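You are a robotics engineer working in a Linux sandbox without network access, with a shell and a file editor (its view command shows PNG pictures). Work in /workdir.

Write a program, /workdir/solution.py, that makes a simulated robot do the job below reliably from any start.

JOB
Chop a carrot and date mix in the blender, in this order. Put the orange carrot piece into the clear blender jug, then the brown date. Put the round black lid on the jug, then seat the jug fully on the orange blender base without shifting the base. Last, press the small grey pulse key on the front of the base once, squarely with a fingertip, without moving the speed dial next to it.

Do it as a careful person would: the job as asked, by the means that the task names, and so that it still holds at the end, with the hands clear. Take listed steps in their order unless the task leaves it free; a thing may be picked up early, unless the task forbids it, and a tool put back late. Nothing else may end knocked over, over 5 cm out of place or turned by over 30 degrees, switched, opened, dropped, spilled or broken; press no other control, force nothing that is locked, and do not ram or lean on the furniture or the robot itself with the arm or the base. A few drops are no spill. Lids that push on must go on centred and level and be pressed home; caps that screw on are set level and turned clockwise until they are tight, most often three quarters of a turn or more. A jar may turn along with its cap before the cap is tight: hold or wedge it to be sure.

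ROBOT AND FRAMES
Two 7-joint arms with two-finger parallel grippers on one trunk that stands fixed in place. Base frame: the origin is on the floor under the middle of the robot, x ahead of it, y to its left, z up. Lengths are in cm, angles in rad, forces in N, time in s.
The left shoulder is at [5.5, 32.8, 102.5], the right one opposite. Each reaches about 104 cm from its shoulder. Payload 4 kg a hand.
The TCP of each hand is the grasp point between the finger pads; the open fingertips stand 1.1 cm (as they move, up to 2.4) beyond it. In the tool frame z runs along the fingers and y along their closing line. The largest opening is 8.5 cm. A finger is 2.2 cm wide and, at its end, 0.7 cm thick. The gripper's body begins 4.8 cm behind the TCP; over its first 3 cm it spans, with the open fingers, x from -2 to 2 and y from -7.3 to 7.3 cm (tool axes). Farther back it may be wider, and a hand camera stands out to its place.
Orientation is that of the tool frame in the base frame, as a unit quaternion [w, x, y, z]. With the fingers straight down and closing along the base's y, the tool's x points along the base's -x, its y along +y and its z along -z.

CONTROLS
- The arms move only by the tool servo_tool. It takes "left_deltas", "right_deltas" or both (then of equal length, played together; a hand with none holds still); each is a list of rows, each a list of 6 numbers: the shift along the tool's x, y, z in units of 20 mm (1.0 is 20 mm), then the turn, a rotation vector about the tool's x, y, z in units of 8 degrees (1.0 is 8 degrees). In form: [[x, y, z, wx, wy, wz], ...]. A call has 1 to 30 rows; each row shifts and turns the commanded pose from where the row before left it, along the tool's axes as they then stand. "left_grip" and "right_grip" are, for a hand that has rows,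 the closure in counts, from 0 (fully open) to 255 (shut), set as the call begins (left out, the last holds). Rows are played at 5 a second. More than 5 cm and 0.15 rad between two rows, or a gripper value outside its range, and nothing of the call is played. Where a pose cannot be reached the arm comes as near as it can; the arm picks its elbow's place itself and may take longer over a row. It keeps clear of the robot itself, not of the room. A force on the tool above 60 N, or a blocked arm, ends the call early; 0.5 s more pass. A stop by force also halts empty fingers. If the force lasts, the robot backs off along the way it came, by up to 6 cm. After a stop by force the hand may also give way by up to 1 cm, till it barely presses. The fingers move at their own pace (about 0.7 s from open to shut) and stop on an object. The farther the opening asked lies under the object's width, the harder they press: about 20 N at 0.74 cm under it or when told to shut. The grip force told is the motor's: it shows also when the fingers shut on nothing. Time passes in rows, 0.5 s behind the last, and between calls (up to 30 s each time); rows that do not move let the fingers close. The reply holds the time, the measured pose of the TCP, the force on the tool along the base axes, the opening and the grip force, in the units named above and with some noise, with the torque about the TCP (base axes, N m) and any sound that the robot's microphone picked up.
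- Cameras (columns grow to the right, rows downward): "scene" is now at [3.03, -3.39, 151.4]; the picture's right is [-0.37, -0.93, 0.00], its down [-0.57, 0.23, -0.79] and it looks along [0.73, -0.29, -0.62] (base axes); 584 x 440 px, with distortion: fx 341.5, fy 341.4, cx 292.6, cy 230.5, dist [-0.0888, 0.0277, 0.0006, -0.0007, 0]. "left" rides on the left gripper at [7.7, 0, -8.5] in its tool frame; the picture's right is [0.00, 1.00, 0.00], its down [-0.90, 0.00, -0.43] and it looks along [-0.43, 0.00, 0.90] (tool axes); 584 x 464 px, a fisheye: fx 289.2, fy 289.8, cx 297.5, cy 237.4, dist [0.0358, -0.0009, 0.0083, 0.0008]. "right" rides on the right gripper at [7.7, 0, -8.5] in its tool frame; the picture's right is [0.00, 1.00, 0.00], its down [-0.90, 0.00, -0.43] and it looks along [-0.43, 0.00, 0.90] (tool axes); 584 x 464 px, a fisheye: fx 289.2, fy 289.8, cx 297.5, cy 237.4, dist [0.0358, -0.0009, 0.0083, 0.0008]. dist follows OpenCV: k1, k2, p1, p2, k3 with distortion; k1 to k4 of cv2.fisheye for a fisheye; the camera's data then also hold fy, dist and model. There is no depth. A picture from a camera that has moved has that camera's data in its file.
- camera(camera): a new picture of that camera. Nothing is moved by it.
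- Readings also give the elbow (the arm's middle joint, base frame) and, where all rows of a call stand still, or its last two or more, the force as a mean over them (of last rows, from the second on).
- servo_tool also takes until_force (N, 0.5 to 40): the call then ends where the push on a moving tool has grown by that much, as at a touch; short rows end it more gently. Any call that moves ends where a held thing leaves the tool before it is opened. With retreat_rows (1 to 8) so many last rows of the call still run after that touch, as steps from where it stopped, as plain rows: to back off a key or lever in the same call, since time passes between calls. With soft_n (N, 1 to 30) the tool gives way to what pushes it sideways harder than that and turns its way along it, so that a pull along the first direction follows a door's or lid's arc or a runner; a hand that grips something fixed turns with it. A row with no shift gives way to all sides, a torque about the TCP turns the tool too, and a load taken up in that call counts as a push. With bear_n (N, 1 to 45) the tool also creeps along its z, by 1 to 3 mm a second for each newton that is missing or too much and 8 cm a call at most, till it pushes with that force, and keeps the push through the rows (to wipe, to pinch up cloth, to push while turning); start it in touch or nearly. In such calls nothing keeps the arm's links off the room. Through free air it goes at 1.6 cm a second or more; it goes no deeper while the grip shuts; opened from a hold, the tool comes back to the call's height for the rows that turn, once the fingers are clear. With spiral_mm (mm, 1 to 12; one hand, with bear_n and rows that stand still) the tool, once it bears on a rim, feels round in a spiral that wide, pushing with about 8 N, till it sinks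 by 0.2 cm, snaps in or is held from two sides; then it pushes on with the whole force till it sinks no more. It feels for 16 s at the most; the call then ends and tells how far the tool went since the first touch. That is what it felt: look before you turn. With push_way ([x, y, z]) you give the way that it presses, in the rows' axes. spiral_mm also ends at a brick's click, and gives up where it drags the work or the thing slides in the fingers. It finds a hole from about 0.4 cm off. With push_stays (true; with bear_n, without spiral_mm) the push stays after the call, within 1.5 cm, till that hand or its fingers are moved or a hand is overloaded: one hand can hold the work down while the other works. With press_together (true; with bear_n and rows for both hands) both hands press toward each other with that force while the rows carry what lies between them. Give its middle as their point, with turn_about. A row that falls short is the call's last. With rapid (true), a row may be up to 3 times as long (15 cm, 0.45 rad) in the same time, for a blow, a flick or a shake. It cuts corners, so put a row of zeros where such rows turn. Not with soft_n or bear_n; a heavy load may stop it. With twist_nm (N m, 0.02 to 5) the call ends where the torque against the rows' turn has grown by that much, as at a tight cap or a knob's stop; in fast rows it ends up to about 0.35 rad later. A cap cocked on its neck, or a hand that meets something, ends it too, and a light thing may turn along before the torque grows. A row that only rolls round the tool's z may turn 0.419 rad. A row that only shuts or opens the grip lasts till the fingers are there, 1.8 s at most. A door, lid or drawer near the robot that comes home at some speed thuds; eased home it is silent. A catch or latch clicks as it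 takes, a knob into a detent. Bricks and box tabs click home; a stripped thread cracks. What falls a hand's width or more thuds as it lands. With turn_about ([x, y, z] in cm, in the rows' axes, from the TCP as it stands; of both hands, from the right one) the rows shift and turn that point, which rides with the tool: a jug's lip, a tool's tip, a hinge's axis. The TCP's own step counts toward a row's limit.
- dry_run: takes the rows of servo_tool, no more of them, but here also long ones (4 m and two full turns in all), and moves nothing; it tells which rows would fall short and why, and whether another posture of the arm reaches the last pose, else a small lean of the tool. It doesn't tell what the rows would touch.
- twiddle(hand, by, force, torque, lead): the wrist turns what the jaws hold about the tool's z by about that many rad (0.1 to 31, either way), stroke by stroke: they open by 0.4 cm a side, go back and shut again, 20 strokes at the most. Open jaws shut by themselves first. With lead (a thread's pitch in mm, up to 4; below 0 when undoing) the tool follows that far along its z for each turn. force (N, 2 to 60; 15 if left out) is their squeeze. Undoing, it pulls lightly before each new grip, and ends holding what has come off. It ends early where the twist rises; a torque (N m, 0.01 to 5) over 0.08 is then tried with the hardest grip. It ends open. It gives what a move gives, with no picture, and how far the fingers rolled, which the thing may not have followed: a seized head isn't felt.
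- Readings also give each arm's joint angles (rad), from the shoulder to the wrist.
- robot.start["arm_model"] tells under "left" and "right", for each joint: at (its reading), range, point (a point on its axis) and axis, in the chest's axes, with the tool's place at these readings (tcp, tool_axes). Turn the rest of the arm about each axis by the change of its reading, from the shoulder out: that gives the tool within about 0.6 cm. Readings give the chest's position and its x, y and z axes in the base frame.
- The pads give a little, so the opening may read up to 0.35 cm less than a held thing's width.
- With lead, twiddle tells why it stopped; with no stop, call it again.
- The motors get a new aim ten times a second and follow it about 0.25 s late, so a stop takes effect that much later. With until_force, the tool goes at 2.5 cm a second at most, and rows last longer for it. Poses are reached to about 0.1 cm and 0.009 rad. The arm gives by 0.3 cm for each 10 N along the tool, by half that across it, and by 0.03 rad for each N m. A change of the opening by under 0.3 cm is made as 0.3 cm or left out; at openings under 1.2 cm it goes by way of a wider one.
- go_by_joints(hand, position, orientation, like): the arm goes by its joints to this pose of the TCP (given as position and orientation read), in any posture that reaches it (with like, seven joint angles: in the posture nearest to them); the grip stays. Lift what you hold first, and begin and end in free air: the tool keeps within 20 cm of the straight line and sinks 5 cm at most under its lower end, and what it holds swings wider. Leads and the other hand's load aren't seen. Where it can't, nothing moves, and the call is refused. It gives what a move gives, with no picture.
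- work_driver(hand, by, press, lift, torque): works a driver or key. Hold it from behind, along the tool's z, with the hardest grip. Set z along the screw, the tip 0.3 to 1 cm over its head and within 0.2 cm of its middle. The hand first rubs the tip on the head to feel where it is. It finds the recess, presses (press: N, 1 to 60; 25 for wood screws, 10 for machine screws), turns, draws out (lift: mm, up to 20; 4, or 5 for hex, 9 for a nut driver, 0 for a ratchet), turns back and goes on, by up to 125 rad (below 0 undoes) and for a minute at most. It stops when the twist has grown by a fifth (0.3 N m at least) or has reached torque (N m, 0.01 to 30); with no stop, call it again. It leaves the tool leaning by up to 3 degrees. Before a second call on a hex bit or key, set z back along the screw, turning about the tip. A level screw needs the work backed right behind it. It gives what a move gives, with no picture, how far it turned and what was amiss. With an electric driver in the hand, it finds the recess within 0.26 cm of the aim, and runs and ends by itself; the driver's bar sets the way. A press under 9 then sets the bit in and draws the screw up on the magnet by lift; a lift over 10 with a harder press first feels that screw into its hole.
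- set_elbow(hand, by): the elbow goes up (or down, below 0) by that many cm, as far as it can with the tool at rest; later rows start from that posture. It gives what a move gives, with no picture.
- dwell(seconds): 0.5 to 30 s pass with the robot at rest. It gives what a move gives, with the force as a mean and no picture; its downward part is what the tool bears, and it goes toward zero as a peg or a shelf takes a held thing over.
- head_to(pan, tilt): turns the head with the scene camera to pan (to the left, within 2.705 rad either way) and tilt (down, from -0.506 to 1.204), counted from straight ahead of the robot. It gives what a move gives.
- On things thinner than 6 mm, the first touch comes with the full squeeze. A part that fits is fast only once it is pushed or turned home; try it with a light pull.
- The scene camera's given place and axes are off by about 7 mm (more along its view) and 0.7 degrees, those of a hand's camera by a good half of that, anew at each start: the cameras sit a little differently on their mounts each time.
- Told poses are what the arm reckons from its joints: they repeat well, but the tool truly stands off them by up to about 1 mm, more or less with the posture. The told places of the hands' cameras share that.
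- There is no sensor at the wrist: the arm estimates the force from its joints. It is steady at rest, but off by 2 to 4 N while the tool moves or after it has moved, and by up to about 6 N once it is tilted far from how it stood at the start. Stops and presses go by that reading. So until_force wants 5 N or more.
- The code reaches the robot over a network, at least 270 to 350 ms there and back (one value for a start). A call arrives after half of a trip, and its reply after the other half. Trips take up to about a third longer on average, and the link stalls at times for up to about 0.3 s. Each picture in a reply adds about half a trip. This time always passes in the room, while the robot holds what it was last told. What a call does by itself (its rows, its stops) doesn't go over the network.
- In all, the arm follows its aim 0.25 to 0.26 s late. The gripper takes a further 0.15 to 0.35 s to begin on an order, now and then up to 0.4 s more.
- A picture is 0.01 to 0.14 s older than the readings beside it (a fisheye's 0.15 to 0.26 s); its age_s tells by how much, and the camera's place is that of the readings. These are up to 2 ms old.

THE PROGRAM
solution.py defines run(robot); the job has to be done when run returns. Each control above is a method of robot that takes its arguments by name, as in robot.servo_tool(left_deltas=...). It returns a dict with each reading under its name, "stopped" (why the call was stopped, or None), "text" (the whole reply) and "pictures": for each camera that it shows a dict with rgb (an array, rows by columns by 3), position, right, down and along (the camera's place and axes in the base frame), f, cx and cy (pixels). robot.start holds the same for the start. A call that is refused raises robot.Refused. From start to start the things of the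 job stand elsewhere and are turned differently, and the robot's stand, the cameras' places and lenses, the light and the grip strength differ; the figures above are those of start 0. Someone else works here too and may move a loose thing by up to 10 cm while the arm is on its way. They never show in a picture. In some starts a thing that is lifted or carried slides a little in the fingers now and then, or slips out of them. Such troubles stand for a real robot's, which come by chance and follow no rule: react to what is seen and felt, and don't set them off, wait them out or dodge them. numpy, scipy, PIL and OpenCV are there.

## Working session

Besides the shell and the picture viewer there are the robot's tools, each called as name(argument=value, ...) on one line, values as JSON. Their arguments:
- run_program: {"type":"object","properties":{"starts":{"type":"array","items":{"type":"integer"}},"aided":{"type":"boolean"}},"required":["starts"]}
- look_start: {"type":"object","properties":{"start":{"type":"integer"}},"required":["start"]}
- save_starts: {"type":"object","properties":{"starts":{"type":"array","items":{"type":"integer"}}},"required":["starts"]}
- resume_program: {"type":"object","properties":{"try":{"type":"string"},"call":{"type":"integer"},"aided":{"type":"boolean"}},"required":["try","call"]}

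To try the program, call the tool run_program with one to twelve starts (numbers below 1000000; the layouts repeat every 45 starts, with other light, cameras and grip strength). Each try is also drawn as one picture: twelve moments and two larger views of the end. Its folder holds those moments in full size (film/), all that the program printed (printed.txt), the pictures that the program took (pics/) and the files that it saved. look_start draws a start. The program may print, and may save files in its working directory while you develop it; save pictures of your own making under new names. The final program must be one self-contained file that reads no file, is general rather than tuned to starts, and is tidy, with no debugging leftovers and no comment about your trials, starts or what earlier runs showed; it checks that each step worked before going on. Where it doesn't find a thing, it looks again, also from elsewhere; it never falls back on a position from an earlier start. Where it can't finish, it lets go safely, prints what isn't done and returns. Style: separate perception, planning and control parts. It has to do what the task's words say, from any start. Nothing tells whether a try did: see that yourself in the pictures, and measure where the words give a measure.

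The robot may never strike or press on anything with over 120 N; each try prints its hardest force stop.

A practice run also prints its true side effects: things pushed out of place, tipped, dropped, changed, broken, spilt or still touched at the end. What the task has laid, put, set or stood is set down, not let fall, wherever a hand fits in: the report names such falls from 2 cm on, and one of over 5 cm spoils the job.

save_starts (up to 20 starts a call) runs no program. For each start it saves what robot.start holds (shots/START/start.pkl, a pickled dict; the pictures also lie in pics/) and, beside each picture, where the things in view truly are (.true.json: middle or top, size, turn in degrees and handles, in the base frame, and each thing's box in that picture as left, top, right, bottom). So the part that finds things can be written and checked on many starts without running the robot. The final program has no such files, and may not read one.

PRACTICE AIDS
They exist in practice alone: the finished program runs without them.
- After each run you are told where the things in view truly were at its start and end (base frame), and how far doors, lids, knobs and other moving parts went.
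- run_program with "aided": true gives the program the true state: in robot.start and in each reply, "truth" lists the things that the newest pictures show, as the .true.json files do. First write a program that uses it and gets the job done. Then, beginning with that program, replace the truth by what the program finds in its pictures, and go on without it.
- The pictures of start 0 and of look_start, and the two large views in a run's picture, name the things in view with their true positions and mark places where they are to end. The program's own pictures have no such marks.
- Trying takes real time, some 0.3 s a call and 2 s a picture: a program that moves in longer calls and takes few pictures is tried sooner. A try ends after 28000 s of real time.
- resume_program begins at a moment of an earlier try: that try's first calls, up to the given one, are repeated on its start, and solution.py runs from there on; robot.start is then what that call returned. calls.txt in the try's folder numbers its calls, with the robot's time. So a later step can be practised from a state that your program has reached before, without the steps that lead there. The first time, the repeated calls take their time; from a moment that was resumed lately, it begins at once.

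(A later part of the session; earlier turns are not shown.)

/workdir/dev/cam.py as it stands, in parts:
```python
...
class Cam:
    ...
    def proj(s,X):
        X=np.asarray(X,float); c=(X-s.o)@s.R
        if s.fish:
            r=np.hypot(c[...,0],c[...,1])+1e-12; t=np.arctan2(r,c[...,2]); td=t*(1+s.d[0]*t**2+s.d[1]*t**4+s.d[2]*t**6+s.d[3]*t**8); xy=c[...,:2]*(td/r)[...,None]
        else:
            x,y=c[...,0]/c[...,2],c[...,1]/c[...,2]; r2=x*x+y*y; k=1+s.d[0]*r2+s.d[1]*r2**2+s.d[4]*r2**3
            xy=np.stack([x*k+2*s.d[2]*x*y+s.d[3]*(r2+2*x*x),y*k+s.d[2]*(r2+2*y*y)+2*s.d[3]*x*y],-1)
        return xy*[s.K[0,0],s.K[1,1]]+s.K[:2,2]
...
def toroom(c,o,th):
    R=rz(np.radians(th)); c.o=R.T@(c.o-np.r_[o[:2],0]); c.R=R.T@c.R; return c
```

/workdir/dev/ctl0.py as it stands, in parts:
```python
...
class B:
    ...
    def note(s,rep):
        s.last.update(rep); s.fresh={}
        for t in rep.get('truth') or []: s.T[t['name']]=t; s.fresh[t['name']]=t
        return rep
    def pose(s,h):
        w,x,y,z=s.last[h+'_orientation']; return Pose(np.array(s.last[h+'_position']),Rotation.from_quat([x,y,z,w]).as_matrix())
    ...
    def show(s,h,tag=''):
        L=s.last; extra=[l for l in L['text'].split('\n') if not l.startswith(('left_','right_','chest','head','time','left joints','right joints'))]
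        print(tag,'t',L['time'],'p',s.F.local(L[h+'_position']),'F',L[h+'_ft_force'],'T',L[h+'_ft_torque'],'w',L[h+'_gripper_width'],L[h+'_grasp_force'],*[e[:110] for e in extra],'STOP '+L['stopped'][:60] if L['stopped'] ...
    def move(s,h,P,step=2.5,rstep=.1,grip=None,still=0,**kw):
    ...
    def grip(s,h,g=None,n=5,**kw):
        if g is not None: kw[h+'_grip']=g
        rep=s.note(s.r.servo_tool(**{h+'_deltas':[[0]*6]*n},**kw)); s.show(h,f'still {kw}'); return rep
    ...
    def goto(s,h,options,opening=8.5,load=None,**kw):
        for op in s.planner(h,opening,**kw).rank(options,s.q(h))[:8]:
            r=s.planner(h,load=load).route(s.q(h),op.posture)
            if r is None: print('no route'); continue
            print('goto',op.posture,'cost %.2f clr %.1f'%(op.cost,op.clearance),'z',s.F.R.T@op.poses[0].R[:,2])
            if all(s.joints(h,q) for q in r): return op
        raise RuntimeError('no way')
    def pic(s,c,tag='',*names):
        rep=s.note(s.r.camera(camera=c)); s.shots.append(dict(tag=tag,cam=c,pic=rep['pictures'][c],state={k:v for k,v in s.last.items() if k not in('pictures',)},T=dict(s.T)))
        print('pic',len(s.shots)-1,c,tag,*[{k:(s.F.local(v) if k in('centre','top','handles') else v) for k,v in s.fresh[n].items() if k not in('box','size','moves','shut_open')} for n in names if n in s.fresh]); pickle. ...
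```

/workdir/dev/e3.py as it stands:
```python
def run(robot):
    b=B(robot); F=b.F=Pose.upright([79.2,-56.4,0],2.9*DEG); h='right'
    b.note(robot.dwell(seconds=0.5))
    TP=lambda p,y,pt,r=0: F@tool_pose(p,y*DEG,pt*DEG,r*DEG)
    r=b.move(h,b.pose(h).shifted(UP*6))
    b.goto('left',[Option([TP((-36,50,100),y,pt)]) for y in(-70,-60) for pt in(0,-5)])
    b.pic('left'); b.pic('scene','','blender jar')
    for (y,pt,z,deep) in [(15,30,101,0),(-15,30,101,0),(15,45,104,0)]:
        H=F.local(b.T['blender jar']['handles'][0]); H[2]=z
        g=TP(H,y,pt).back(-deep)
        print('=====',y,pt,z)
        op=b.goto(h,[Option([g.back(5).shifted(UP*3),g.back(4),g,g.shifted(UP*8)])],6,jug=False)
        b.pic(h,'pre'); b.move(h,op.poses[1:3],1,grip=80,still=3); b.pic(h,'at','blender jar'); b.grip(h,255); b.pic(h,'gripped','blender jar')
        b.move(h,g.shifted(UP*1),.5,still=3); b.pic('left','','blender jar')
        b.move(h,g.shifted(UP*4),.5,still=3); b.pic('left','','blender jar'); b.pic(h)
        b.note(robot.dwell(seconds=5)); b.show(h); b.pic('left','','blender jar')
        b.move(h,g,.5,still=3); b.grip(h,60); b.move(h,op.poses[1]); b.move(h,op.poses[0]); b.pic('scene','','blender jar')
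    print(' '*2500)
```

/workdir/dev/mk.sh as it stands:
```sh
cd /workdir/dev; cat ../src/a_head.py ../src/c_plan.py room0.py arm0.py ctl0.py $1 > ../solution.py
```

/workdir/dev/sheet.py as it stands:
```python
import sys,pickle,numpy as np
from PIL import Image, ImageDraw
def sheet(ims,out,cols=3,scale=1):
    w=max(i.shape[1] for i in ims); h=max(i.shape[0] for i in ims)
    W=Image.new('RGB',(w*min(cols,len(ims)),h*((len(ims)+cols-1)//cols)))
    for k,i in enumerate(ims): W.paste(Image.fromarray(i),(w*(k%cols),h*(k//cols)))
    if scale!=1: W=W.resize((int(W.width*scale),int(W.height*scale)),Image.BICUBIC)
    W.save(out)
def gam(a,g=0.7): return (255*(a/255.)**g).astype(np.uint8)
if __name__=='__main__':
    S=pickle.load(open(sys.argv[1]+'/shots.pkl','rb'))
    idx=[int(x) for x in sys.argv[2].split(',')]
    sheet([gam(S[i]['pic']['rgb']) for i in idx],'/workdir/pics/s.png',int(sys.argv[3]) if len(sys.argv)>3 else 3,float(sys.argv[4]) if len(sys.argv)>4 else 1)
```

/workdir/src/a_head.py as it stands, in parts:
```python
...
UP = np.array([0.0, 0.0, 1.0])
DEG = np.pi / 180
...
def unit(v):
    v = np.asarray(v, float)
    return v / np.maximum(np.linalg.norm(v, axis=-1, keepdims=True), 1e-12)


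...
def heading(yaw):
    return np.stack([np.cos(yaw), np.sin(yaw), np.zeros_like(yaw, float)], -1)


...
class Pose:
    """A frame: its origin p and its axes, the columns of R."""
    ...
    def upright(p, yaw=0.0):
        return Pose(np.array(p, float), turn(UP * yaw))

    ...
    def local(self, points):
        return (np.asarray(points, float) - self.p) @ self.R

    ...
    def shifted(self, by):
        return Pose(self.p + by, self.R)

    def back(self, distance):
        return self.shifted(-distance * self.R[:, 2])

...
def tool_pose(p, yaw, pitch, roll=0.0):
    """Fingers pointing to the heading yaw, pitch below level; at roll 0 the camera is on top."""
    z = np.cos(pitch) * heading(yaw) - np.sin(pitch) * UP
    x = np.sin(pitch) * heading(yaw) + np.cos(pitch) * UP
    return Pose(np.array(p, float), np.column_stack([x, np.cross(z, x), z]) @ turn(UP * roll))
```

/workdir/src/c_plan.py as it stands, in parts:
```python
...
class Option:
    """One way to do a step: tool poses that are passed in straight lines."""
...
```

resume_program(try="007_start0", call=55, aided=true)

```text
start 0: the program crashed; ended at 114 s after 5 calls; force stops 0; side effects: none; picture: runs/009_start0/film.png
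truly, at the start (base frame, cm): carrot piece middle [54.5, 10.1, 86.3], turned -177.0 degrees; blender jar middle [57.6, -38.1, 97.5], turned 138.0 degrees; date middle [72.9, 16.2, 85.8], turned 74.0 degrees; blender lid middle [58.1, -14.4, 87.5], turned -177.0 degrees; blender jar mouth top [59.2, -36.4, 109.9], turned 138.0 degrees; blender drive top [79.2, -56.4, 101.5], turned -87.0 degrees; blender beater middle [59.2, -36.4, 88.0], turned to -0.0 degrees (shut 0.0, open 360.0); faceted water tumbler middle [64.2, 48.7, 93.8], turned -177.0 degrees; faceted water tumbler middle [73.0, 43.9, 93.8], turned -177.0 degrees; juicer switch middle [72.9, -31.9, 91.5], turned to -0.0 degrees (shut 0.0, open 44.0); faceted water tumbler middle [65.9, 58.5, 93.8], turned -177.0 degrees; 10 litre water bottle middle [29.6, -75.9, 108.0], turned -177.0 degrees; 20 litre water bottle middle [8.0, -65.9, 111.0], turned -177.0 degrees
truly, at the end (base frame, cm): carrot piece middle [58.5, -34.4, 88.5], turned 98.0 degrees; blender jar middle [57.7, -38.1, 97.5], turned 138.0 degrees; date middle [72.9, 16.2, 85.8], turned 74.0 degrees; blender lid middle [59.3, -36.4, 111.3], turned 153.0 degrees; blender jar mouth top [59.2, -36.4, 109.9], turned 138.0 degrees; blender drive top [79.2, -56.4, 101.5], turned -87.0 degrees; blender pulse key middle [68.9, -60.9, 96.4], slid to -0.0 (shut 0.0, open 0.4); blender speed dial middle [67.9, -54.8, 95.7], turned to 0.0 degrees (shut 0.0, open 100.0); steel table spoon middle [70.9, 1.2, 94.1], turned 3.0 degrees; steel table spoon middle [74.9, -3.6, 94.1], turned 75.0 degrees; juicer switch middle [72.9, -31.9, 91.5], turned to -0.0 degrees (shut 0.0, open 44.0); blender beater middle [59.2, -36.4, 88.0], turned to 33.0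 degrees (shut 0.0, open 360.0); centrifugal juicer middle [78.2, -23.1, 102.9], turned -87.0 degrees; steel table spoon middle [74.5, 6.4, 94.1], turned -69.0 degrees; cutlery basket middle [76.3, 1.5, 91.5], turned -177.0 degrees; blender middle [79.1, -56.4, 93.9], turned -87.0 degrees
truly, parts that move: blender beater turns from 0 (shut) to 360 (open) degrees: -0 at the start, -0 to 33 on the way, 33 at the end; juicer switch turns from 0 (shut) to 44 (open) degrees: -0 at the start, -0 to -0 on the way, -0 at the end; blender pulse key slides from 0 (shut) to 4 (open) mm: -0 at the start, -0 to -0 on the way, -0 at the end; blender speed dial turns from 0 (shut) to 100 (open) degrees: 0 at the start, 0 to 0 on the way, 0 at the end
move err 0.06 0.003 t 106.1 p [-18.75  21.   123.32] F [1.3, -1.4, 1.4] T [0.2, 0.32, 0.11] w 7.52 0.1 
goto [-0.19  1.34 -1.02  2.43  0.62 -1.21  0.95] cost 1.37 clr 4.5 z [ 0.34 -0.94  0.09]
joints dq 1.93 dt 6.7 err 0.007 t 112.8 p [-36.07  49.99 100.  ] F [0.7, -2.3, 1.0] T [0.08, 0.26, -0.13] w 8.51 0.1 
pic 0 left 
pic 1 scene  {'name': 'blender jar', 'centre': array([-20.55,  19.36,  97.5 ]), 'yaw': 138.0, 'tilt': 0, 'foot_top_z': [84.9, 110.0], 'handles': array([[-26.45,  13.56, 100.7 ]])}
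===== 15 30 101
Traceback (most recent call last):
  File "solution.py", line 426, in run
    op=b.goto(h,[Option([g.back(5).shifted(UP*3),g.back(4),g,g.shifted(UP*8)])],6,jug=False)
  File "solution.py", line 411, in goto
    raise RuntimeError('no way')
RuntimeError: no way
```

```bash
cd /workdir/dev; sed -i "s/TP((-36,50,100),y,pt)\]) for y in(-70,-60) for pt in(0,-5)/TP((-26,55,98),y,pt)]) for y in(-70,-80) for pt in(0,5)/; s/\[(15,30,101,0),(-15,30,101,0),(15,45,104,0)\]/[(10,33,101,0),(-15,35,101,0),(15,45,104,0)]/; s/g.back(5).shifted(UP\*3),g.back(4)/g.back(5).shifted(UP*3),g.back(3.5)/" e3.py; sh mk.sh e3.py
```

```text
(no output)
```

resume_program(try="007_start0", call=55, aided=true)

```text
start 0: the program ran to its end; ended at 228 s after 63 calls; force stops 0; side effects: blender lid is still touched; picture: runs/010_start0/film.png
truly, at the start (base frame, cm): carrot piece middle [54.5, 10.1, 86.3], turned -177.0 degrees; blender jar middle [57.6, -38.1, 97.5], turned 138.0 degrees; date middle [72.9, 16.2, 85.8], turned 74.0 degrees; blender lid middle [58.1, -14.4, 87.5], turned -177.0 degrees; blender jar mouth top [59.2, -36.4, 109.9], turned 138.0 degrees; blender drive top [79.2, -56.4, 101.5], turned -87.0 degrees; blender beater middle [59.2, -36.4, 88.0], turned to -0.0 degrees (shut 0.0, open 360.0); faceted water tumbler middle [64.2, 48.7, 93.8], turned -177.0 degrees; faceted water tumbler middle [73.0, 43.9, 93.8], turned -177.0 degrees; juicer switch middle [72.9, -31.9, 91.5], turned to -0.0 degrees (shut 0.0, open 44.0); faceted water tumbler middle [65.9, 58.5, 93.8], turned -177.0 degrees; 10 litre water bottle middle [29.6, -75.9, 108.0], turned -177.0 degrees; 20 litre water bottle middle [8.0, -65.9, 111.0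], turned -177.0 degrees
truly, at the end (base frame, cm): carrot piece middle [50.8, -32.5, 88.7], turned 123.0 degrees; blender jar middle [51.3, -36.2, 97.9], turned 176.0 degrees; date middle [72.9, 16.2, 85.8], turned 74.0 degrees; blender lid middle [51.8, -33.0, 111.7], turned -172.0 degrees; blender jar mouth top [51.7, -33.3, 110.2], turned 176.0 degrees; blender drive top [79.2, -56.4, 101.5], turned -87.0 degrees; blender pulse key middle [68.9, -60.9, 96.4], slid to -0.0 (shut 0.0, open 0.4); blender speed dial middle [67.9, -54.8, 95.7], turned to 0.0 degrees (shut 0.0, open 100.0); steel table spoon middle [70.9, 1.2, 94.1], turned 3.0 degrees; steel table spoon middle [74.9, -3.6, 94.1], turned 75.0 degrees; steel table spoon middle [74.5, 6.4, 94.1], turned -69.0 degrees; cutlery basket middle [76.3, 1.5, 91.5], turned -177.0 degrees; steel table spoon middle [80.6, -1.3, 94.0], turned 147.0 degrees; steel table spoon middle [80.4, 4.7, 94.0], turned -141.0 degrees; juicer switch middle [72.9, -31.9, 91.5], turned to -0.0 degrees (shut 0.0, open 44.0); centrifugal juicer middle [78.2, -23.1, 102.9], turned -87.0 degrees
truly, parts that move: blender beater turns from 0 (shut) to 360 (open) degrees: -0 at the start, -0 to 34.6 on the way, 34.5 at the end; juicer switch turns from 0 (shut) to 44 (open) degrees: -0 at the start, -0 to -0 on the way, -0 at the end; blender pulse key slides from 0 (shut) to 4 (open) mm: -0 at the start, -0 to -0 on the way, -0 at the end; blender speed dial turns from 0 (shut) to 100 (open) degrees: 0 at the start, 0 to 0 on the way, 0 at the end
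```

```bash
cd /workdir/runs/010_start0; sed "s/array//g; s/.name.: //g; s/.foot_top_z.//" printed.txt | cut -c1-200 | sed -n '5,$p' | grep -v '^joints'; python3 /workdir/dev/sheet.py . 0,2,4,6,7,14
```

```text
pic 1 scene  {'blender jar', 'centre': ([-20.55,  19.36,  97.5 ]), 'yaw': 138.0, 'tilt': 0, : [84.9, 110.0], 'handles': ([[-26.45,  13.56, 100.7 ]])}
===== 10 33 101
goto [-1.44  0.05 -0.63  2.26 -1.38  0.8   2.07] cost 1.74 clr 1.2 z [ 0.83  0.15 -0.54]
pic 2 right pre
move err 0.04 0.008 t 127.4 p [-26.42  13.56 101.02] F [-0.9, -2.4, 0.6] T [0.07, 0.14, 0.28] w 5.83 0.0 
pic 3 right at {'blender jar', 'centre': ([-20.55,  19.36,  97.5 ]), 'yaw': 138.0, 'tilt': 0, : [84.9, 110.0], 'handles': ([[-26.45,  13.56, 100.7 ]])}
still {'right_grip': 255} t 130.6 p [-26.42  13.56 101.02] F [-1.2, -2.4, 0.5] T [0.1, 0.15, 0.28] w 1.56 20.1 
pic 4 right gripped {'blender jar', 'centre': ([-20.55,  19.36,  97.5 ]), 'yaw': 138.0, 'tilt': 0, : [84.9, 110.0], 'handles': ([[-26.45,  13.56, 100.7 ]])}
move err 0.09 0.013 t 133.0 p [-26.48  13.49 102.04] F [1.4, -2.3, -2.2] T [-0.17, 0.69, 0.06] w 1.56 19.9 
pic 5 left  {'blender jar', 'centre': ([-21.05,  19.39,  97.9 ]), 'yaw': 139.0, 'tilt': 4, : [84.7, 111.2], 'handles': ([[-26.55,  13.46, 101.7 ]])}
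move err 0.07 0.007 t 136.2 p [-26.44  13.55 104.93] F [1.4, -1.1, -5.0] T [-0.36, 0.41, -0.03] w 1.56 19.6 
pic 6 left  {'blender jar', 'centre': ([-23.71,  20.13,  99.2 ]), 'yaw': 147.0, 'tilt': 24, : [82.8, 115.5], 'handles': ([[-26.45,  13.56, 104.5 ]])}
pic 7 right 
 t 143.1 p [-26.45  13.58 104.93] F [1.6, -1.2, -4.4] T [-0.33, 0.38, -0.08] w 1.56 19.4 
pic 8 left  {'blender jar', 'centre': ([-23.71,  20.13,  99.2 ]), 'yaw': 147.0, 'tilt': 25, : [82.8, 115.5], 'handles': ([[-26.45,  13.56, 104.6 ]])}
move err 0.20 0.020 t 146.8 p [-26.53  13.61 101.18] F [1.0, 0.4, 1.5] T [-0.04, 0.3, 0.12] w 1.56 19.7 
still {'right_grip': 60} t 150.2 p [-26.53  13.57 101.1 ] F [0.8, -2.0, 1.6] T [-0.08, 0.51, -0.04] w 6.52 0.0 
move err 0.16 0.024 t 151.5 p [-29.24  13.17 102.92] F [1.4, -0.1, 2.5] T [-0.03, 0.66, -0.06] w 6.55 0.2 
move err 0.03 0.006 t 152.8 p [-30.57  12.81 106.7 ] F [1.4, -2.4, 1.4] T [0.17, 0.53, 0.25] w 6.55 0.1 
pic 9 scene  {'blender jar', 'centre': ([-25.12,  22.  ,  97.5 ]), 'yaw': 166.0, 'tilt': 0, : [84.9, 110.0], 'handles': ([[-27.43,  14.01, 100.7 ]])}
===== -15 35 101
no route
goto [-2.18 -0.84 -0.87  2.4  -1.59  1.35  1.62] cost 1.44 clr 7.4 z [ 0.79 -0.21 -0.57]
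pic 10 right pre
move err 0.11 0.001 t 164.6 p [-27.46  13.94 101.08] F [-0.6, -3.2, 0.8] T [0.15, 0.29, 0.24] w 5.79 0.1 
pic 11 right at {'blender jar', 'centre': ([-23.29,  22.51,  97.5 ]), 'yaw': 172.0, 'tilt': 0, : [84.9, 110.0], 'handles': ([[-24.91,  14.28, 100.7 ]])}
still {'right_grip': 255} t 167.8 p [-27.43  14.01 101.08] F [1.3, -0.8, 1.0] T [0.14, 0.26, 0.27] w 1.6 19.5 
pic 12 right gripped {'blender jar', 'centre': ([-23.54,  21.52,  97.5 ]), 'yaw': 172.0, 'tilt': 1, : [84.9, 110.2], 'handles': ([[-25.06,  13.28, 100.6 ]])}
move err 0.09 0.003 t 170.2 p [-27.38  13.95 102.05] F [0.6, -1.5, -1.9] T [0.21, 0.43, 0.1] w 1.6 20.1 
pic 13 left  {'blender jar', 'centre': ([-23.46,  21.21,  97.8 ]), 'yaw': 172.0, 'tilt': 3, : [84.8, 110.8], 'handles': ([[-25.06,  13.28, 101.5 ]])}
move err 0.07 0.005 t 173.3 p [-27.44  14.06 104.95] F [-0.9, -1.4, -3.5] T [-0.01, 0.32, 0.09] w 1.67 20.0 
pic 14 left  {'blender jar', 'centre': ([-23.4 ,  20.31,  99.  ]), 'yaw': 168.0, 'tilt': 15, : [84.4, 113.6], 'handles': ([[-25.06,  13.28, 104.3 ]])}
pic 15 right 
 t 180.2 p [-27.45  14.06 104.95] F [-1.0, -1.6, -3.2] T [0.01, 0.28, 0.09] w 1.67 19.9 
pic 16 left  {'blender jar', 'centre': ([-23.4 ,  20.31,  99.  ]), 'yaw': 168.0, 'tilt': 15, : [84.4, 113.6], 'handles': ([[-25.06,  13.28, 104.3 ]])}
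move err 0.33 0.017 t 183.8 p [-27.45  13.89 101.31] F [1.0, -2.9, 8.1] T [0.33, 0.31, 0.23] w 1.56 19.5 
still {'right_grip': 60} t 187.5 p [-27.48  13.92 101.33] F [0.0, -2.6, 1.6] T [0.11, 0.44, 0.13] w 6.48 0.0 
move err 0.33 0.022 t 188.8 p [-30.08  14.79 102.7 ] F [0.1, -1.3, 0.3] T [0.15, 0.21, 0.03] w 6.48 0.2 
move err 0.08 0.003 t 190.0 p [-31.43  15.   106.85] F [2.2, -1.4, -0.2] T [0.25, 0.31, 0.02] w 6.48 0.1 
pic 17 scene  {'blender jar', 'centre': ([-22.92,  21.89,  97.5 ]), 'yaw': 164.0, 'tilt': 0, : [84.9, 110.0], 'handles': ([[-25.62,  14.01, 100.7 ]])}
===== 15 45 104
goto [-2.6  -0.51 -1.32  1.93 -1.27  1.54  1.82] cost 0.10 clr 7.1 z [ 0.68  0.18 -0.71]
pic 18 right pre
move err 0.09 0.006 t 200.3 p [-25.7   13.99 103.96] F [0.1, -3.8, 1.5] T [0.17, 0.34, 0.2] w 5.83 0.0 
pic 19 right at {'blender jar', 'centre': ([-22.92,  21.89,  97.5 ]), 'yaw': 164.0, 'tilt': 0, : [84.9, 110.0], 'handles': ([[-25.62,  14.01, 100.7 ]])}
still {'right_grip': 255} t 203.8 p [-25.58  14.08 103.9 ] F [0.6, -1.1, 1.2] T [0.22, 0.35, 0.17] w 1.56 19.8 
pic 20 right gripped {'blender jar', 'centre': ([-22.92,  21.99,  97.5 ]), 'yaw': 164.0, 'tilt': 0, : [84.9, 110.0], 'handles': ([[-25.62,  14.01, 100.7 ]])}
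move err 0.10 0.009 t 206.6 p [-25.7   13.95 105.01] F [0.3, -1.5, -5.1] T [-0.41, 0.3, 0.0] w 1.6 20.2 
pic 21 left  {'blender jar', 'centre': ([-24.63,  21.77,  98.1 ]), 'yaw': 172.0, 'tilt': 6, : [84.5, 111.6], 'handles': ([[-25.94,  13.73, 101.8 ]])}
move err 0.05 0.004 t 209.9 p [-25.58  13.99 107.98] F [0.5, -0.8, -6.1] T [-0.62, 0.1, 0.01] w 1.6 19.4 
pic 22 left  {'blender jar', 'centre': ([-25.72,  21.93, 101.  ]), 'yaw': 177.0, 'tilt': 9, : [87.0, 115.1], 'handles': ([[-26.03,  13.83, 104.8 ]])}
pic 23 right 
 t 216.9 p [-25.59  14.01 108.02] F [0.7, -0.8, -6.4] T [-0.57, 0.07, 0.05] w 1.6 19.9 
pic 24 left  {'blender jar', 'centre': ([-25.72,  21.93, 101.  ]), 'yaw': 177.0, 'tilt': 9, : [87.0, 115.0], 'handles': ([[-26.03,  13.83, 104.8 ]])}
move err 0.30 0.024 t 220.8 p [-25.79  13.96 104.25] F [0.7, -3.5, 3.8] T [0.12, 0.33, 0.29] w 1.56 19.8 
still {'right_grip': 60} t 224.4 p [-25.8   13.96 104.26] F [1.7, -2.7, 0.9] T [0.1, 0.39, 0.17] w 6.52 0.0 
move err 0.36 0.031 t 225.7 p [-27.89  13.61 106.23] F [0.7, -1.4, -1.5] T [-0.05, 0.13, 0.07] w 6.52 0.0 
move err 0.14 0.006 t 227.1 p [-29.07  12.97 110.49] F [1.3, -2.6, 0.4] T [0.11, 0.45, 0.12] w 6.52 0.0 
pic 25 scene  {'blender jar', 'centre': ([-26.84,  21.59,  97.9 ]), 'yaw': 176.0, 'tilt': 3, : [84.7, 111.0], 'handles': ([[-27.76,  13.42, 101.6 ]])}
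                                                                                                                                                                                                        
```

View /workdir/pics/s.png

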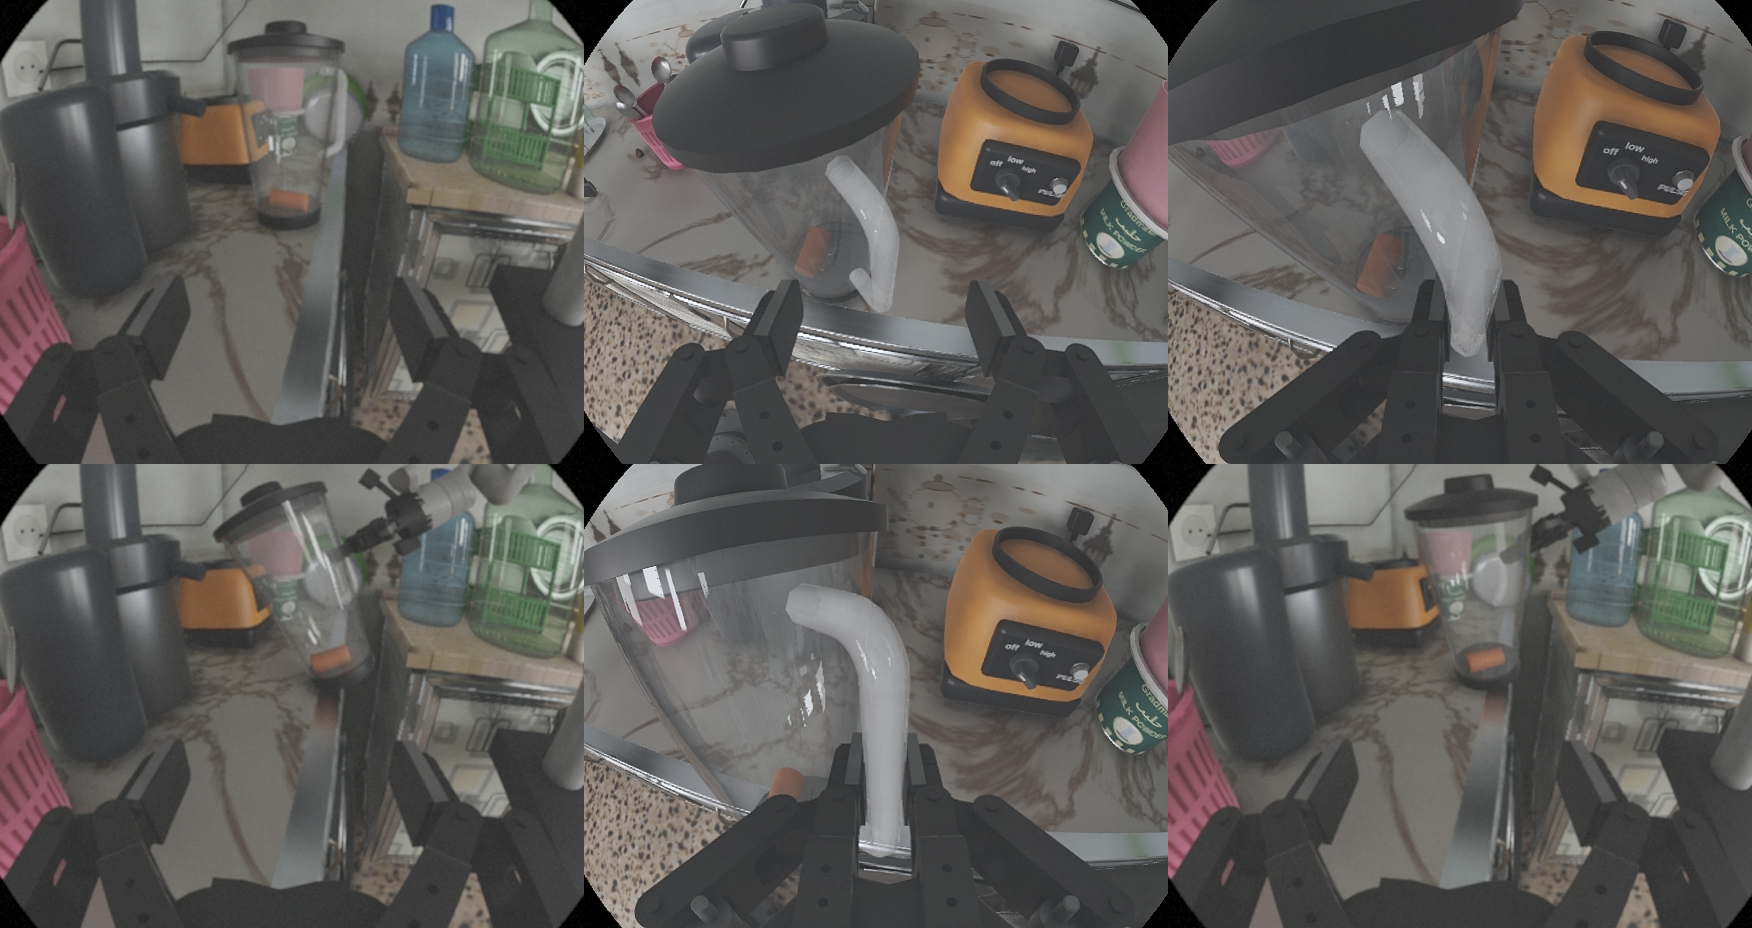

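```bash
cd /workdir/dev
cat > e4.py <<'E'
def run(robot):
    b=B(robot); F=b.F=Pose.upright([79.2,-56.4,0],2.9*DEG); h='right'
    b.note(robot.dwell(seconds=0.5))
    TP=lambda p,y,pt,r=0: F@tool_pose(p,y*DEG,pt*DEG,r*DEG)
    r=b.move(h,b.pose(h).shifted(UP*6))
    b.goto('left',[Option([TP((-26,55,98),y,pt)]) for y in(-70,-80) for pt in(0,5)])
    b.pic('scene','','blender jar')
    for (y,pt,z,deep) in [(10,35,100,0.3)]:
        H=F.local(b.T['blender jar']['handles'][0]); H[2]=z
        g=TP(H,y,pt).back(-deep)
        print('=====',y,pt,z)
        op=b.goto(h,[Option([g.back(6).shifted(UP*2),g.back(3.5),g,g.shifted(UP*8)])],6,jug=False)
        b.move(h,op.poses[1:3],1,grip=110,still=3)
        for c in (215,228,240,250,254):
            b.grip(h,c,6); b.grip(h,170,3)
        b.grip(h,250,6)
        b.move(h,g.shifted(UP*1),.5,still=3); b.pic('left','','blender jar')
        b.move(h,g.shifted(UP*3),.5,still=3); b.pic('left','','blender jar'); b.pic(h)
        b.note(robot.dwell(seconds=10)); b.show(h); b.pic('left','','blender jar')
        b.move(h,g,.5,still=3); b.pic('scene','','blender jar')
    print(' '*2500)
E
sh mk.sh e4.py
```

```text
(no output)
```

resume_program(try="007_start0", call=55, aided=true)

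```text
start 0: the program ran to its end; ended at 168 s after 27 calls; force stops 0; side effects: blender jar is still touched; picture: runs/011_start0/film.png
truly, at the start (base frame, cm): carrot piece middle [54.5, 10.1, 86.3], turned -177.0 degrees; blender jar middle [57.6, -38.1, 97.5], turned 138.0 degrees; date middle [72.9, 16.2, 85.8], turned 74.0 degrees; blender lid middle [58.1, -14.4, 87.5], turned -177.0 degrees; blender jar mouth top [59.2, -36.4, 109.9], turned 138.0 degrees; blender drive top [79.2, -56.4, 101.5], turned -87.0 degrees; blender beater middle [59.2, -36.4, 88.0], turned to -0.0 degrees (shut 0.0, open 360.0); faceted water tumbler middle [64.2, 48.7, 93.8], turned -177.0 degrees; faceted water tumbler middle [73.0, 43.9, 93.8], turned -177.0 degrees; juicer switch middle [72.9, -31.9, 91.5], turned to -0.0 degrees (shut 0.0, open 44.0); faceted water tumbler middle [65.9, 58.5, 93.8], turned -177.0 degrees; 10 litre water bottle middle [29.6, -75.9, 108.0], turned -177.0 degrees; 20 litre water bottle middle [8.0, -65.9, 111.0], turned -177.0 degrees
truly, at the end (base frame, cm): carrot piece middle [56.4, -33.4, 88.6], turned 108.0 degrees; blender jar middle [56.3, -37.2, 97.5], turned 148.0 degrees; date middle [72.9, 16.2, 85.8], turned 74.0 degrees; blender lid middle [57.8, -35.4, 111.4], turned 164.0 degrees; blender jar mouth top [57.7, -35.4, 110.0], turned 148.0 degrees; blender drive top [79.2, -56.4, 101.5], turned -87.0 degrees; blender pulse key middle [68.9, -60.9, 96.4], slid to -0.0 (shut 0.0, open 0.4); blender speed dial middle [67.9, -54.8, 95.7], turned to 0.0 degrees (shut 0.0, open 100.0); blender beater middle [57.5, -35.3, 88.0], turned to 33.3 degrees (shut 0.0, open 360.0); steel table spoon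 middle [70.9, 1.2, 94.1], turned 3.0 degrees; steel table spoon middle [74.9, -3.6, 94.1], turned 75.0 degrees; juicer switch middle [72.9, -31.9, 91.5], turned to -0.0 degrees (shut 0.0, open 44.0); steel table spoon middle [74.5, 6.4, 94.1], turned -69.0 degrees; cutlery basket middle [76.3, 1.5, 91.5], turned -177.0 degrees; blender middle [79.1, -56.4, 93.9], turned -87.0 degrees; steel table spoon middle [80.6, -1.3, 94.0], turned 147.0 degrees
truly, parts that move: blender beater turns from 0 (shut) to 360 (open) degrees: -0 at the start, -0 to 33.3 on the way, 33.3 at the end; juicer switch turns from 0 (shut) to 44 (open) degrees: -0 at the start, -0 to -0 on the way, -0 at the end; blender pulse key slides from 0 (shut) to 4 (open) mm: -0 at the start, -0 to -0 on the way, -0 at the end; blender speed dial turns from 0 (shut) to 100 (open) degrees: 0 at the start, 0 to 0 on the way, 0 at the end
```

```bash
cd /workdir/runs/011_start0; sed "s/array//g; s/.name.: //g; s/.foot_top_z.//" printed.txt | cut -c1-200 | sed -n '5,$p' | grep -v '^joints'
```

```text
===== 10 35 100
goto [-1.14  0.05 -0.33  2.28 -1.37  0.79  2.07] cost 1.59 clr 1.3 z [ 0.81  0.14 -0.57]
move err 0.07 0.003 t 122.9 p [-26.2   13.58  99.9 ] F [1.8, -1.9, 1.6] T [0.08, 0.57, 0.13] w 4.85 0.0 
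still {'right_grip': 215} t 125.6 p [-26.2   13.58  99.9 ] F [2.2, -1.5, 1.8] T [0.09, 0.58, 0.21] w 1.56 3.6 
still {'right_grip': 170} t 127.5 p [-26.2   13.58  99.91] F [2.0, -1.9, 1.6] T [0.08, 0.57, 0.18] w 2.83 0.1 
still {'right_grip': 228} t 129.9 p [-26.2   13.58  99.91] F [1.9, -1.9, 1.8] T [0.17, 0.62, 0.1] w 1.56 12.9 
still {'right_grip': 170} t 131.8 p [-26.2   13.58  99.91] F [2.1, -1.9, 1.6] T [0.09, 0.58, 0.18] w 2.79 0.0 
still {'right_grip': 240} t 134.3 p [-26.2   13.58  99.91] F [2.3, -2.1, 1.7] T [0.02, 0.5, 0.23] w 1.56 19.9 
still {'right_grip': 170} t 136.1 p [-26.2   13.58  99.91] F [2.0, -1.9, 1.6] T [0.09, 0.57, 0.19] w 2.79 0.0 
still {'right_grip': 250} t 138.6 p [-26.2   13.58  99.91] F [2.1, -1.9, 1.7] T [0.11, 0.58, 0.2] w 1.56 19.4 
still {'right_grip': 170} t 140.5 p [-26.2   13.58  99.91] F [2.1, -1.9, 1.6] T [0.1, 0.59, 0.18] w 2.79 0.1 
still {'right_grip': 254} t 143.0 p [-26.2   13.58  99.91] F [1.8, -1.7, 1.8] T [0.16, 0.67, 0.11] w 1.56 20.0 
still {'right_grip': 170} t 144.8 p [-26.2   13.58  99.91] F [2.1, -1.8, 1.6] T [0.1, 0.6, 0.18] w 2.79 0.1 
still {'right_grip': 250} t 147.3 p [-26.2   13.58  99.91] F [2.0, -1.9, 1.6] T [0.11, 0.6, 0.17] w 1.56 19.9 
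move err 0.05 0.006 t 149.2 p [-26.25  13.58 100.84] F [1.8, -1.2, -2.8] T [-0.21, 0.55, 0.0] w 1.56 19.8 
pic 1 left  {'blender jar', 'centre': ([-20.85,  19.38,  97.9 ]), 'yaw': 139.0, 'tilt': 4, : [84.7, 111.1], 'handles': ([[-26.45,  13.46, 101.6 ]])}
move err 0.04 0.006 t 151.9 p [-26.21  13.58 102.79] F [1.6, -1.2, -4.4] T [-0.2, 0.46, 0.07] w 1.56 20.0 
pic 2 left  {'blender jar', 'centre': ([-21.83,  19.73,  98.8 ]), 'yaw': 143.0, 'tilt': 14, : [83.8, 113.8], 'handles': ([[-26.15,  13.54, 103.5 ]])}
pic 3 right 
 t 163.8 p [-26.22  13.58 102.79] F [1.7, -1.2, -4.2] T [-0.2, 0.43, 0.04] w 1.56 20.0 
pic 4 left  {'blender jar', 'centre': ([-21.83,  19.73,  98.8 ]), 'yaw': 143.0, 'tilt': 14, : [83.7, 113.8], 'handles': ([[-26.15,  13.54, 103.5 ]])}
move err 0.24 0.012 t 167.0 p [-26.32  13.55 100.03] F [-1.0, -2.2, 1.8] T [0.02, 0.16, 0.15] w 1.56 20.0 
pic 5 scene  {'blender jar', 'centre': ([-21.9 ,  20.33,  97.5 ]), 'yaw': 148.0, 'tilt': 1, : [84.9, 110.1], 'handles': ([[-26.65,  13.47, 100.8 ]])}
                                                                                                                                                                                                        
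```

```bash
cd /workdir/dev
python3 - <<'E'
from cam import *
from sheet import *
S5=pickle.load(open('/workdir/runs/005_start0/shots.pkl','rb')); S10=pickle.load(open('/workdir/runs/010_start0/shots.pkl','rb'))
def rect(s,o,u,v,ur,vr,k=24):
    c=toroom(Cam(s['pic']),[79.2,-56.4],2.9)
    U,V=np.meshgrid(np.arange(*ur,1/k),np.arange(vr[1],vr[0],-1/k))
    uv=c.proj(o+U[...,None]*u+V[...,None]*v).astype(np.float32)
    im=gam(cv2.remap(c.rgb,uv[...,0],uv[...,1],cv2.INTER_CUBIC),.6).copy()
    for a in range(ur[0],ur[1]):
        for b in range(vr[0],vr[1]): cv2.circle(im,((a-ur[0])*k,(vr[1]-b)*k),2 if a%5==0 and b%5==0 else 1,(255,255,0) if a%5==0 or b%5==0 else (0,255,255),-1)
    for a in range(ur[0],ur[1]):
        if a%5==0: cv2.putText(im,str(a),((a-ur[0])*k,12),0,.45,(255,0,0))
    for b in range(vr[0],vr[1]):
        if b%5==0: cv2.putText(im,str(b),(0,(vr[1]-b)*k),0,.45,(255,0,0))
    return im
o=np.array([-18.96,20.99,84.9]); u=unit([-1,-1,0])
sheet([rect(s,o,u,UP,(-9,14),(-2,31)) for s in (S5[6],S10[0],S10[2])],'/workdir/pics/s.png')
E
```

```text
(no output)
```

View /workdir/pics/s.png

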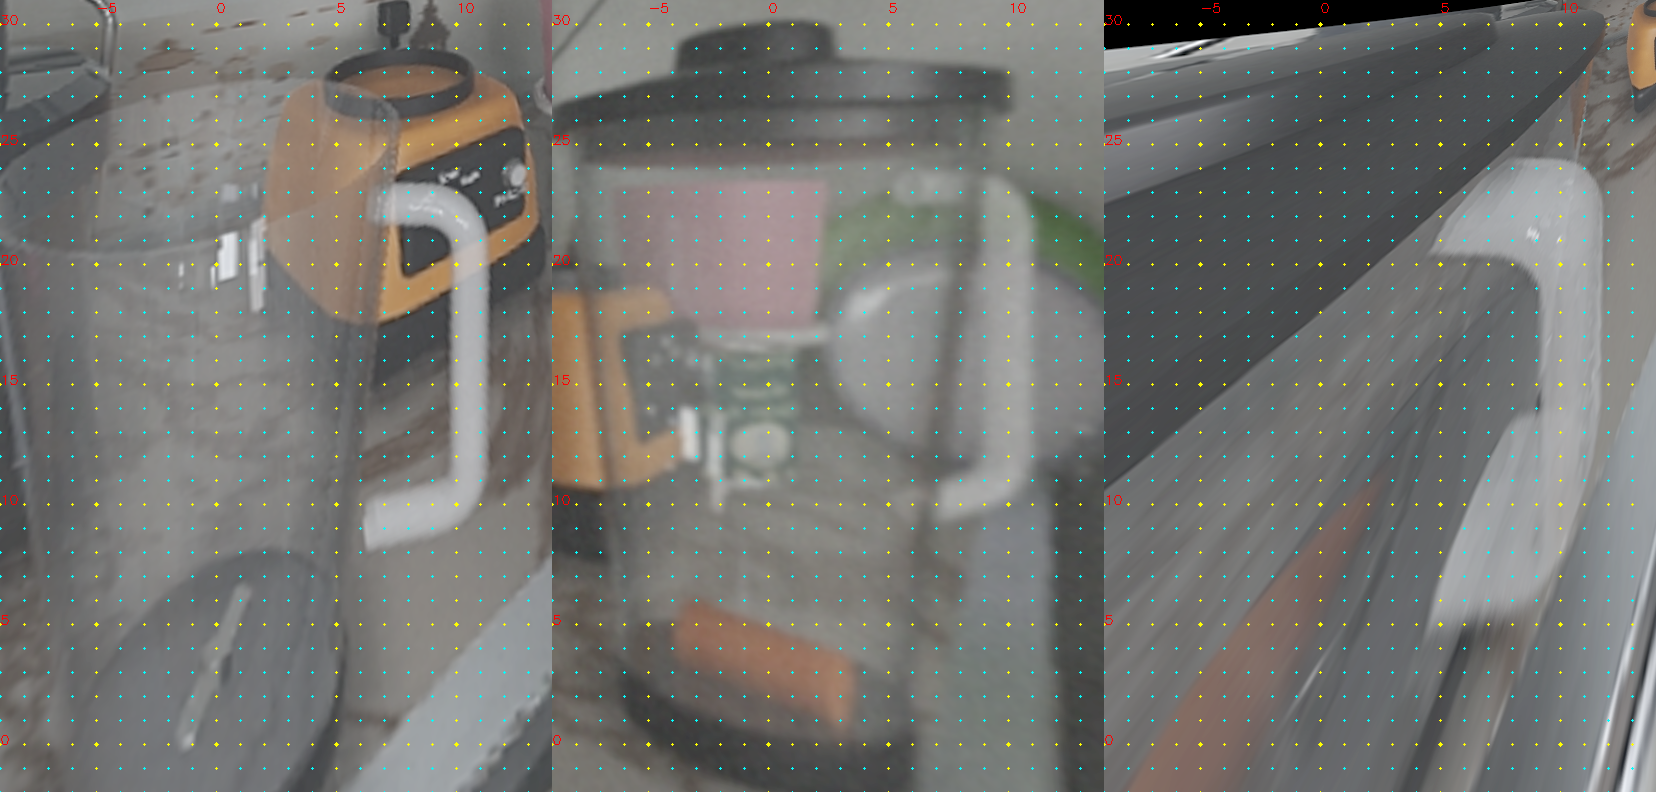

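```bash
cd /workdir/dev
cat > e5.py <<'E'
def run(robot):
    b=B(robot); F=b.F=Pose.upright([79.2,-56.4,0],2.9*DEG); h='right'
    b.note(robot.dwell(seconds=0.5))
    TP=lambda p,y,pt,r=0: F@tool_pose(p,y*DEG,pt*DEG,r*DEG)
    def J():
        t=b.T['blender jar']; y=(t['yaw']+90)*DEG; return Pose.upright(np.r_[t['centre'][:2],84.9]-2.3*heading(y),y)
    r=b.move(h,b.pose(h).shifted(UP*6))
    b.goto('left',[Option([TP((-38,62,125),-80,-20)])])
    for roll in (0,90):
        b.goto(h,[Option([TP((-30,40,130),0,0,roll)])])
        for g in (0,170): b.grip(h,g,3); b.pic('left')
    b.goto('left',[Option([TP((-22,66,98),y,pt)]) for y in(-70,-80) for pt in(10,5)])
    b.pic('scene','','blender jar'); b.pic('left','','blender jar')
    # hook
    g=J()@tool_pose((8.25,0.6,15.8),90*DEG,0,85*DEG)
    print('x of tool',F.R.T@g.R[:,0],'y',F.R.T@g.R[:,1])
    op=b.goto(h,[Option([g.back(4).shifted(UP*12),g.back(4),g,g.shifted(UP*8)])],3,jug=False)
    b.move(h,op.poses[1],grip=200,still=3); b.pic(h); b.move(h,g,.5,still=3); b.pic(h,'','blender jar'); b.grip(h,0,6); b.pic(h,'','blender jar'); b.pic('left')
    for dz in (1,2,3,6):
        b.move(h,g.shifted(UP*dz),.5,still=3); b.pic(h,'','blender jar')
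    b.pic('left','','blender jar')
    b.move(h,[g.shifted(UP*6+[0,-5,0]),g.shifted(UP*12+[0,-5,0]),g.shifted(UP*6)],2.5,still=3); b.pic(h,'','blender jar')
    b.move(h,g,.5,still=3); b.pic(h,'','blender jar'); b.grip(h,200); b.move(h,op.poses[1]); b.move(h,op.poses[0]); b.pic(h,'','blender jar')
    print(' '*2500)
E
sh mk.sh e5.py
```

```text
(no output)
```

resume_program(try="007_start0", call=55, aided=true)

```text
start 0: the program crashed; ended at 109 s after 10 calls; force stops 0; side effects: none; picture: runs/012_start0/film.png
truly, at the start (base frame, cm): carrot piece middle [54.5, 10.1, 86.3], turned -177.0 degrees; blender jar middle [57.6, -38.1, 97.5], turned 138.0 degrees; date middle [72.9, 16.2, 85.8], turned 74.0 degrees; blender lid middle [58.1, -14.4, 87.5], turned -177.0 degrees; blender jar mouth top [59.2, -36.4, 109.9], turned 138.0 degrees; blender drive top [79.2, -56.4, 101.5], turned -87.0 degrees; blender beater middle [59.2, -36.4, 88.0], turned to -0.0 degrees (shut 0.0, open 360.0); faceted water tumbler middle [64.2, 48.7, 93.8], turned -177.0 degrees; faceted water tumbler middle [73.0, 43.9, 93.8], turned -177.0 degrees; juicer switch middle [72.9, -31.9, 91.5], turned to -0.0 degrees (shut 0.0, open 44.0); faceted water tumbler middle [65.9, 58.5, 93.8], turned -177.0 degrees; 10 litre water bottle middle [29.6, -75.9, 108.0], turned -177.0 degrees; 20 litre water bottle middle [8.0, -65.9, 111.0], turned -177.0 degrees
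truly, at the end (base frame, cm): carrot piece middle [58.5, -34.4, 88.5], turned 98.0 degrees; blender jar middle [57.7, -38.1, 97.5], turned 138.0 degrees; date middle [72.9, 16.2, 85.8], turned 74.0 degrees; blender lid middle [59.3, -36.4, 111.3], turned 153.0 degrees; blender jar mouth top [59.2, -36.4, 109.9], turned 138.0 degrees; blender drive top [79.2, -56.4, 101.5], turned -87.0 degrees; blender pulse key middle [68.9, -60.9, 96.4], slid to -0.0 (shut 0.0, open 0.4); blender speed dial middle [67.9, -54.8, 95.7], turned to 0.0 degrees (shut 0.0, open 100.0); juicer switch middle [72.9, -31.9, 91.5], turned to -0.0 degrees (shut 0.0, open 44.0); blender beater middle [59.2, -36.4, 88.0], turned to 33.0 degrees (shut 0.0, open 360.0); centrifugal juicer middle [78.2, -23.1, 102.9], turned -87.0 degrees; blender middle [79.1, -56.4, 93.9], turned -87.0 degrees; steel table spoon middle [74.9, -3.6, 94.1], turned 75.0 degrees; centrifugal juicer plug middle [96.7, -12.5, 114.0], turned -87.0 degrees
truly, parts that move: blender beater turns from 0 (shut) to 360 (open) degrees: -0 at the start, -0 to 33 on the way, 33 at the end; juicer switch turns from 0 (shut) to 44 (open) degrees: -0 at the start, -0 to -0 on the way, -0 at the end; blender pulse key slides from 0 (shut) to 4 (open) mm: -0 at the start, -0 to -0 on the way, -0 at the end; blender speed dial turns from 0 (shut) to 100 (open) degrees: 0 at the start, 0 to 0 on the way, 0 at the end
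move err 0.07 0.003 t 106.0 p [-18.75  20.99 123.32] F [1.2, -2.0, 0.7] T [0.24, 0.25, 0.16] w 7.52 0.1 
goto [-0.85  1.21 -1.77  2.38  0.8  -0.51  0.41] cost 0.83 clr 14.4 z [ 0.16 -0.93  0.34]
REFUSED [-0.85  1.21 -1.77  2.38  0.8  -0.51  0.41] it found no way there; nothing moved
goto [-0.85  1.21 -1.76  2.38  0.8  -0.52  0.4 ] cost 0.83 clr 14.6 z [ 0.16 -0.93  0.34]
REFUSED [-0.85  1.21 -1.76  2.38  0.8  -0.52  0.4 ] it found no way there; nothing moved
goto [-0.85  1.2  -1.75  2.38  0.82 -0.53  0.38] cost 0.83 clr 15.0 z [ 0.16 -0.93  0.34]
REFUSED [-0.85  1.2  -1.75  2.38  0.82 -0.53  0.38] it found no way there; nothing moved
goto [-0.85  1.2  -1.75  2.38  0.82 -0.53  0.38] cost 0.83 clr 15.0 z [ 0.16 -0.93  0.34]
REFUSED [-0.85  1.2  -1.75  2.38  0.82 -0.53  0.38] it found no way there; nothing moved
goto [-0.84  1.25 -1.79  2.38  0.74 -0.48  0.48] cost 0.83 clr 13.1 z [ 0.16 -0.93  0.34]
REFUSED [-0.84  1.25 -1.79  2.38  0.74 -0.48  0.48] it found no way there; nothing moved
goto [-0.85  1.19 -1.75  2.38  0.83 -0.53  0.37] cost 0.83 clr 15.1 z [ 0.16 -0.93  0.34]
REFUSED [-0.85  1.19 -1.75  2.38  0.83 -0.53  0.37] it found no way there; nothing moved
goto [-0.83  1.26 -1.8   2.38  0.71 -0.47  0.51] cost 0.83 clr 12.7 z [ 0.16 -0.93  0.34]
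REFUSED [-0.83  1.26 -1.8   2.38  0.71 -0.47  0.51] it found no way there; nothing moved
goto [-0.86  1.17 -1.73  2.38  0.87 -0.55  0.33] cost 0.83 clr 15.8 z [ 0.16 -0.93  0.34]
REFUSED [-0.86  1.17 -1.73  2.38  0.87 -0.55  0.33] it found no way there; nothing moved
Traceback (most recent call last):
  File "solution.py", line 422, in run
    b.goto('left',[Option([TP((-38,62,125),-80,-20)])])
    ~~~~~~^^^^^^^^^^^^^^^^^^^^^^^^^^^^^^^^^^^^^^^^^^^^^
  File "solution.py", line 411, in goto
    raise RuntimeError('no way')
RuntimeError: no way
```

```bash
cd /workdir/runs/012_start0; sed "s/array//g; s/.name.: //g; s/.foot_top_z.//" printed.txt | cut -c1-200 | sed -n '14,$p' | grep -v '^joints'
```

```text
goto [-0.83  1.26 -1.8   2.38  0.71 -0.47  0.51] cost 0.83 clr 12.7 z [ 0.16 -0.93  0.34]
REFUSED [-0.83  1.26 -1.8   2.38  0.71 -0.47  0.51] it found no way there; nothing moved
goto [-0.86  1.17 -1.73  2.38  0.87 -0.55  0.33] cost 0.83 clr 15.8 z [ 0.16 -0.93  0.34]
REFUSED [-0.86  1.17 -1.73  2.38  0.87 -0.55  0.33] it found no way there; nothing moved
Traceback (most recent call last):
  File "solution.py", line 422, in run
    b.goto('left',[Option([TP((-38,62,125),-80,-20)])])
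    ~~~~~~^^^^^^^^^^^^^^^^^^^^^^^^^^^^^^^^^^^^^^^^^^^^^
  File "solution.py", line 411, in goto
    raise RuntimeError('no way')
RuntimeError: no way
```

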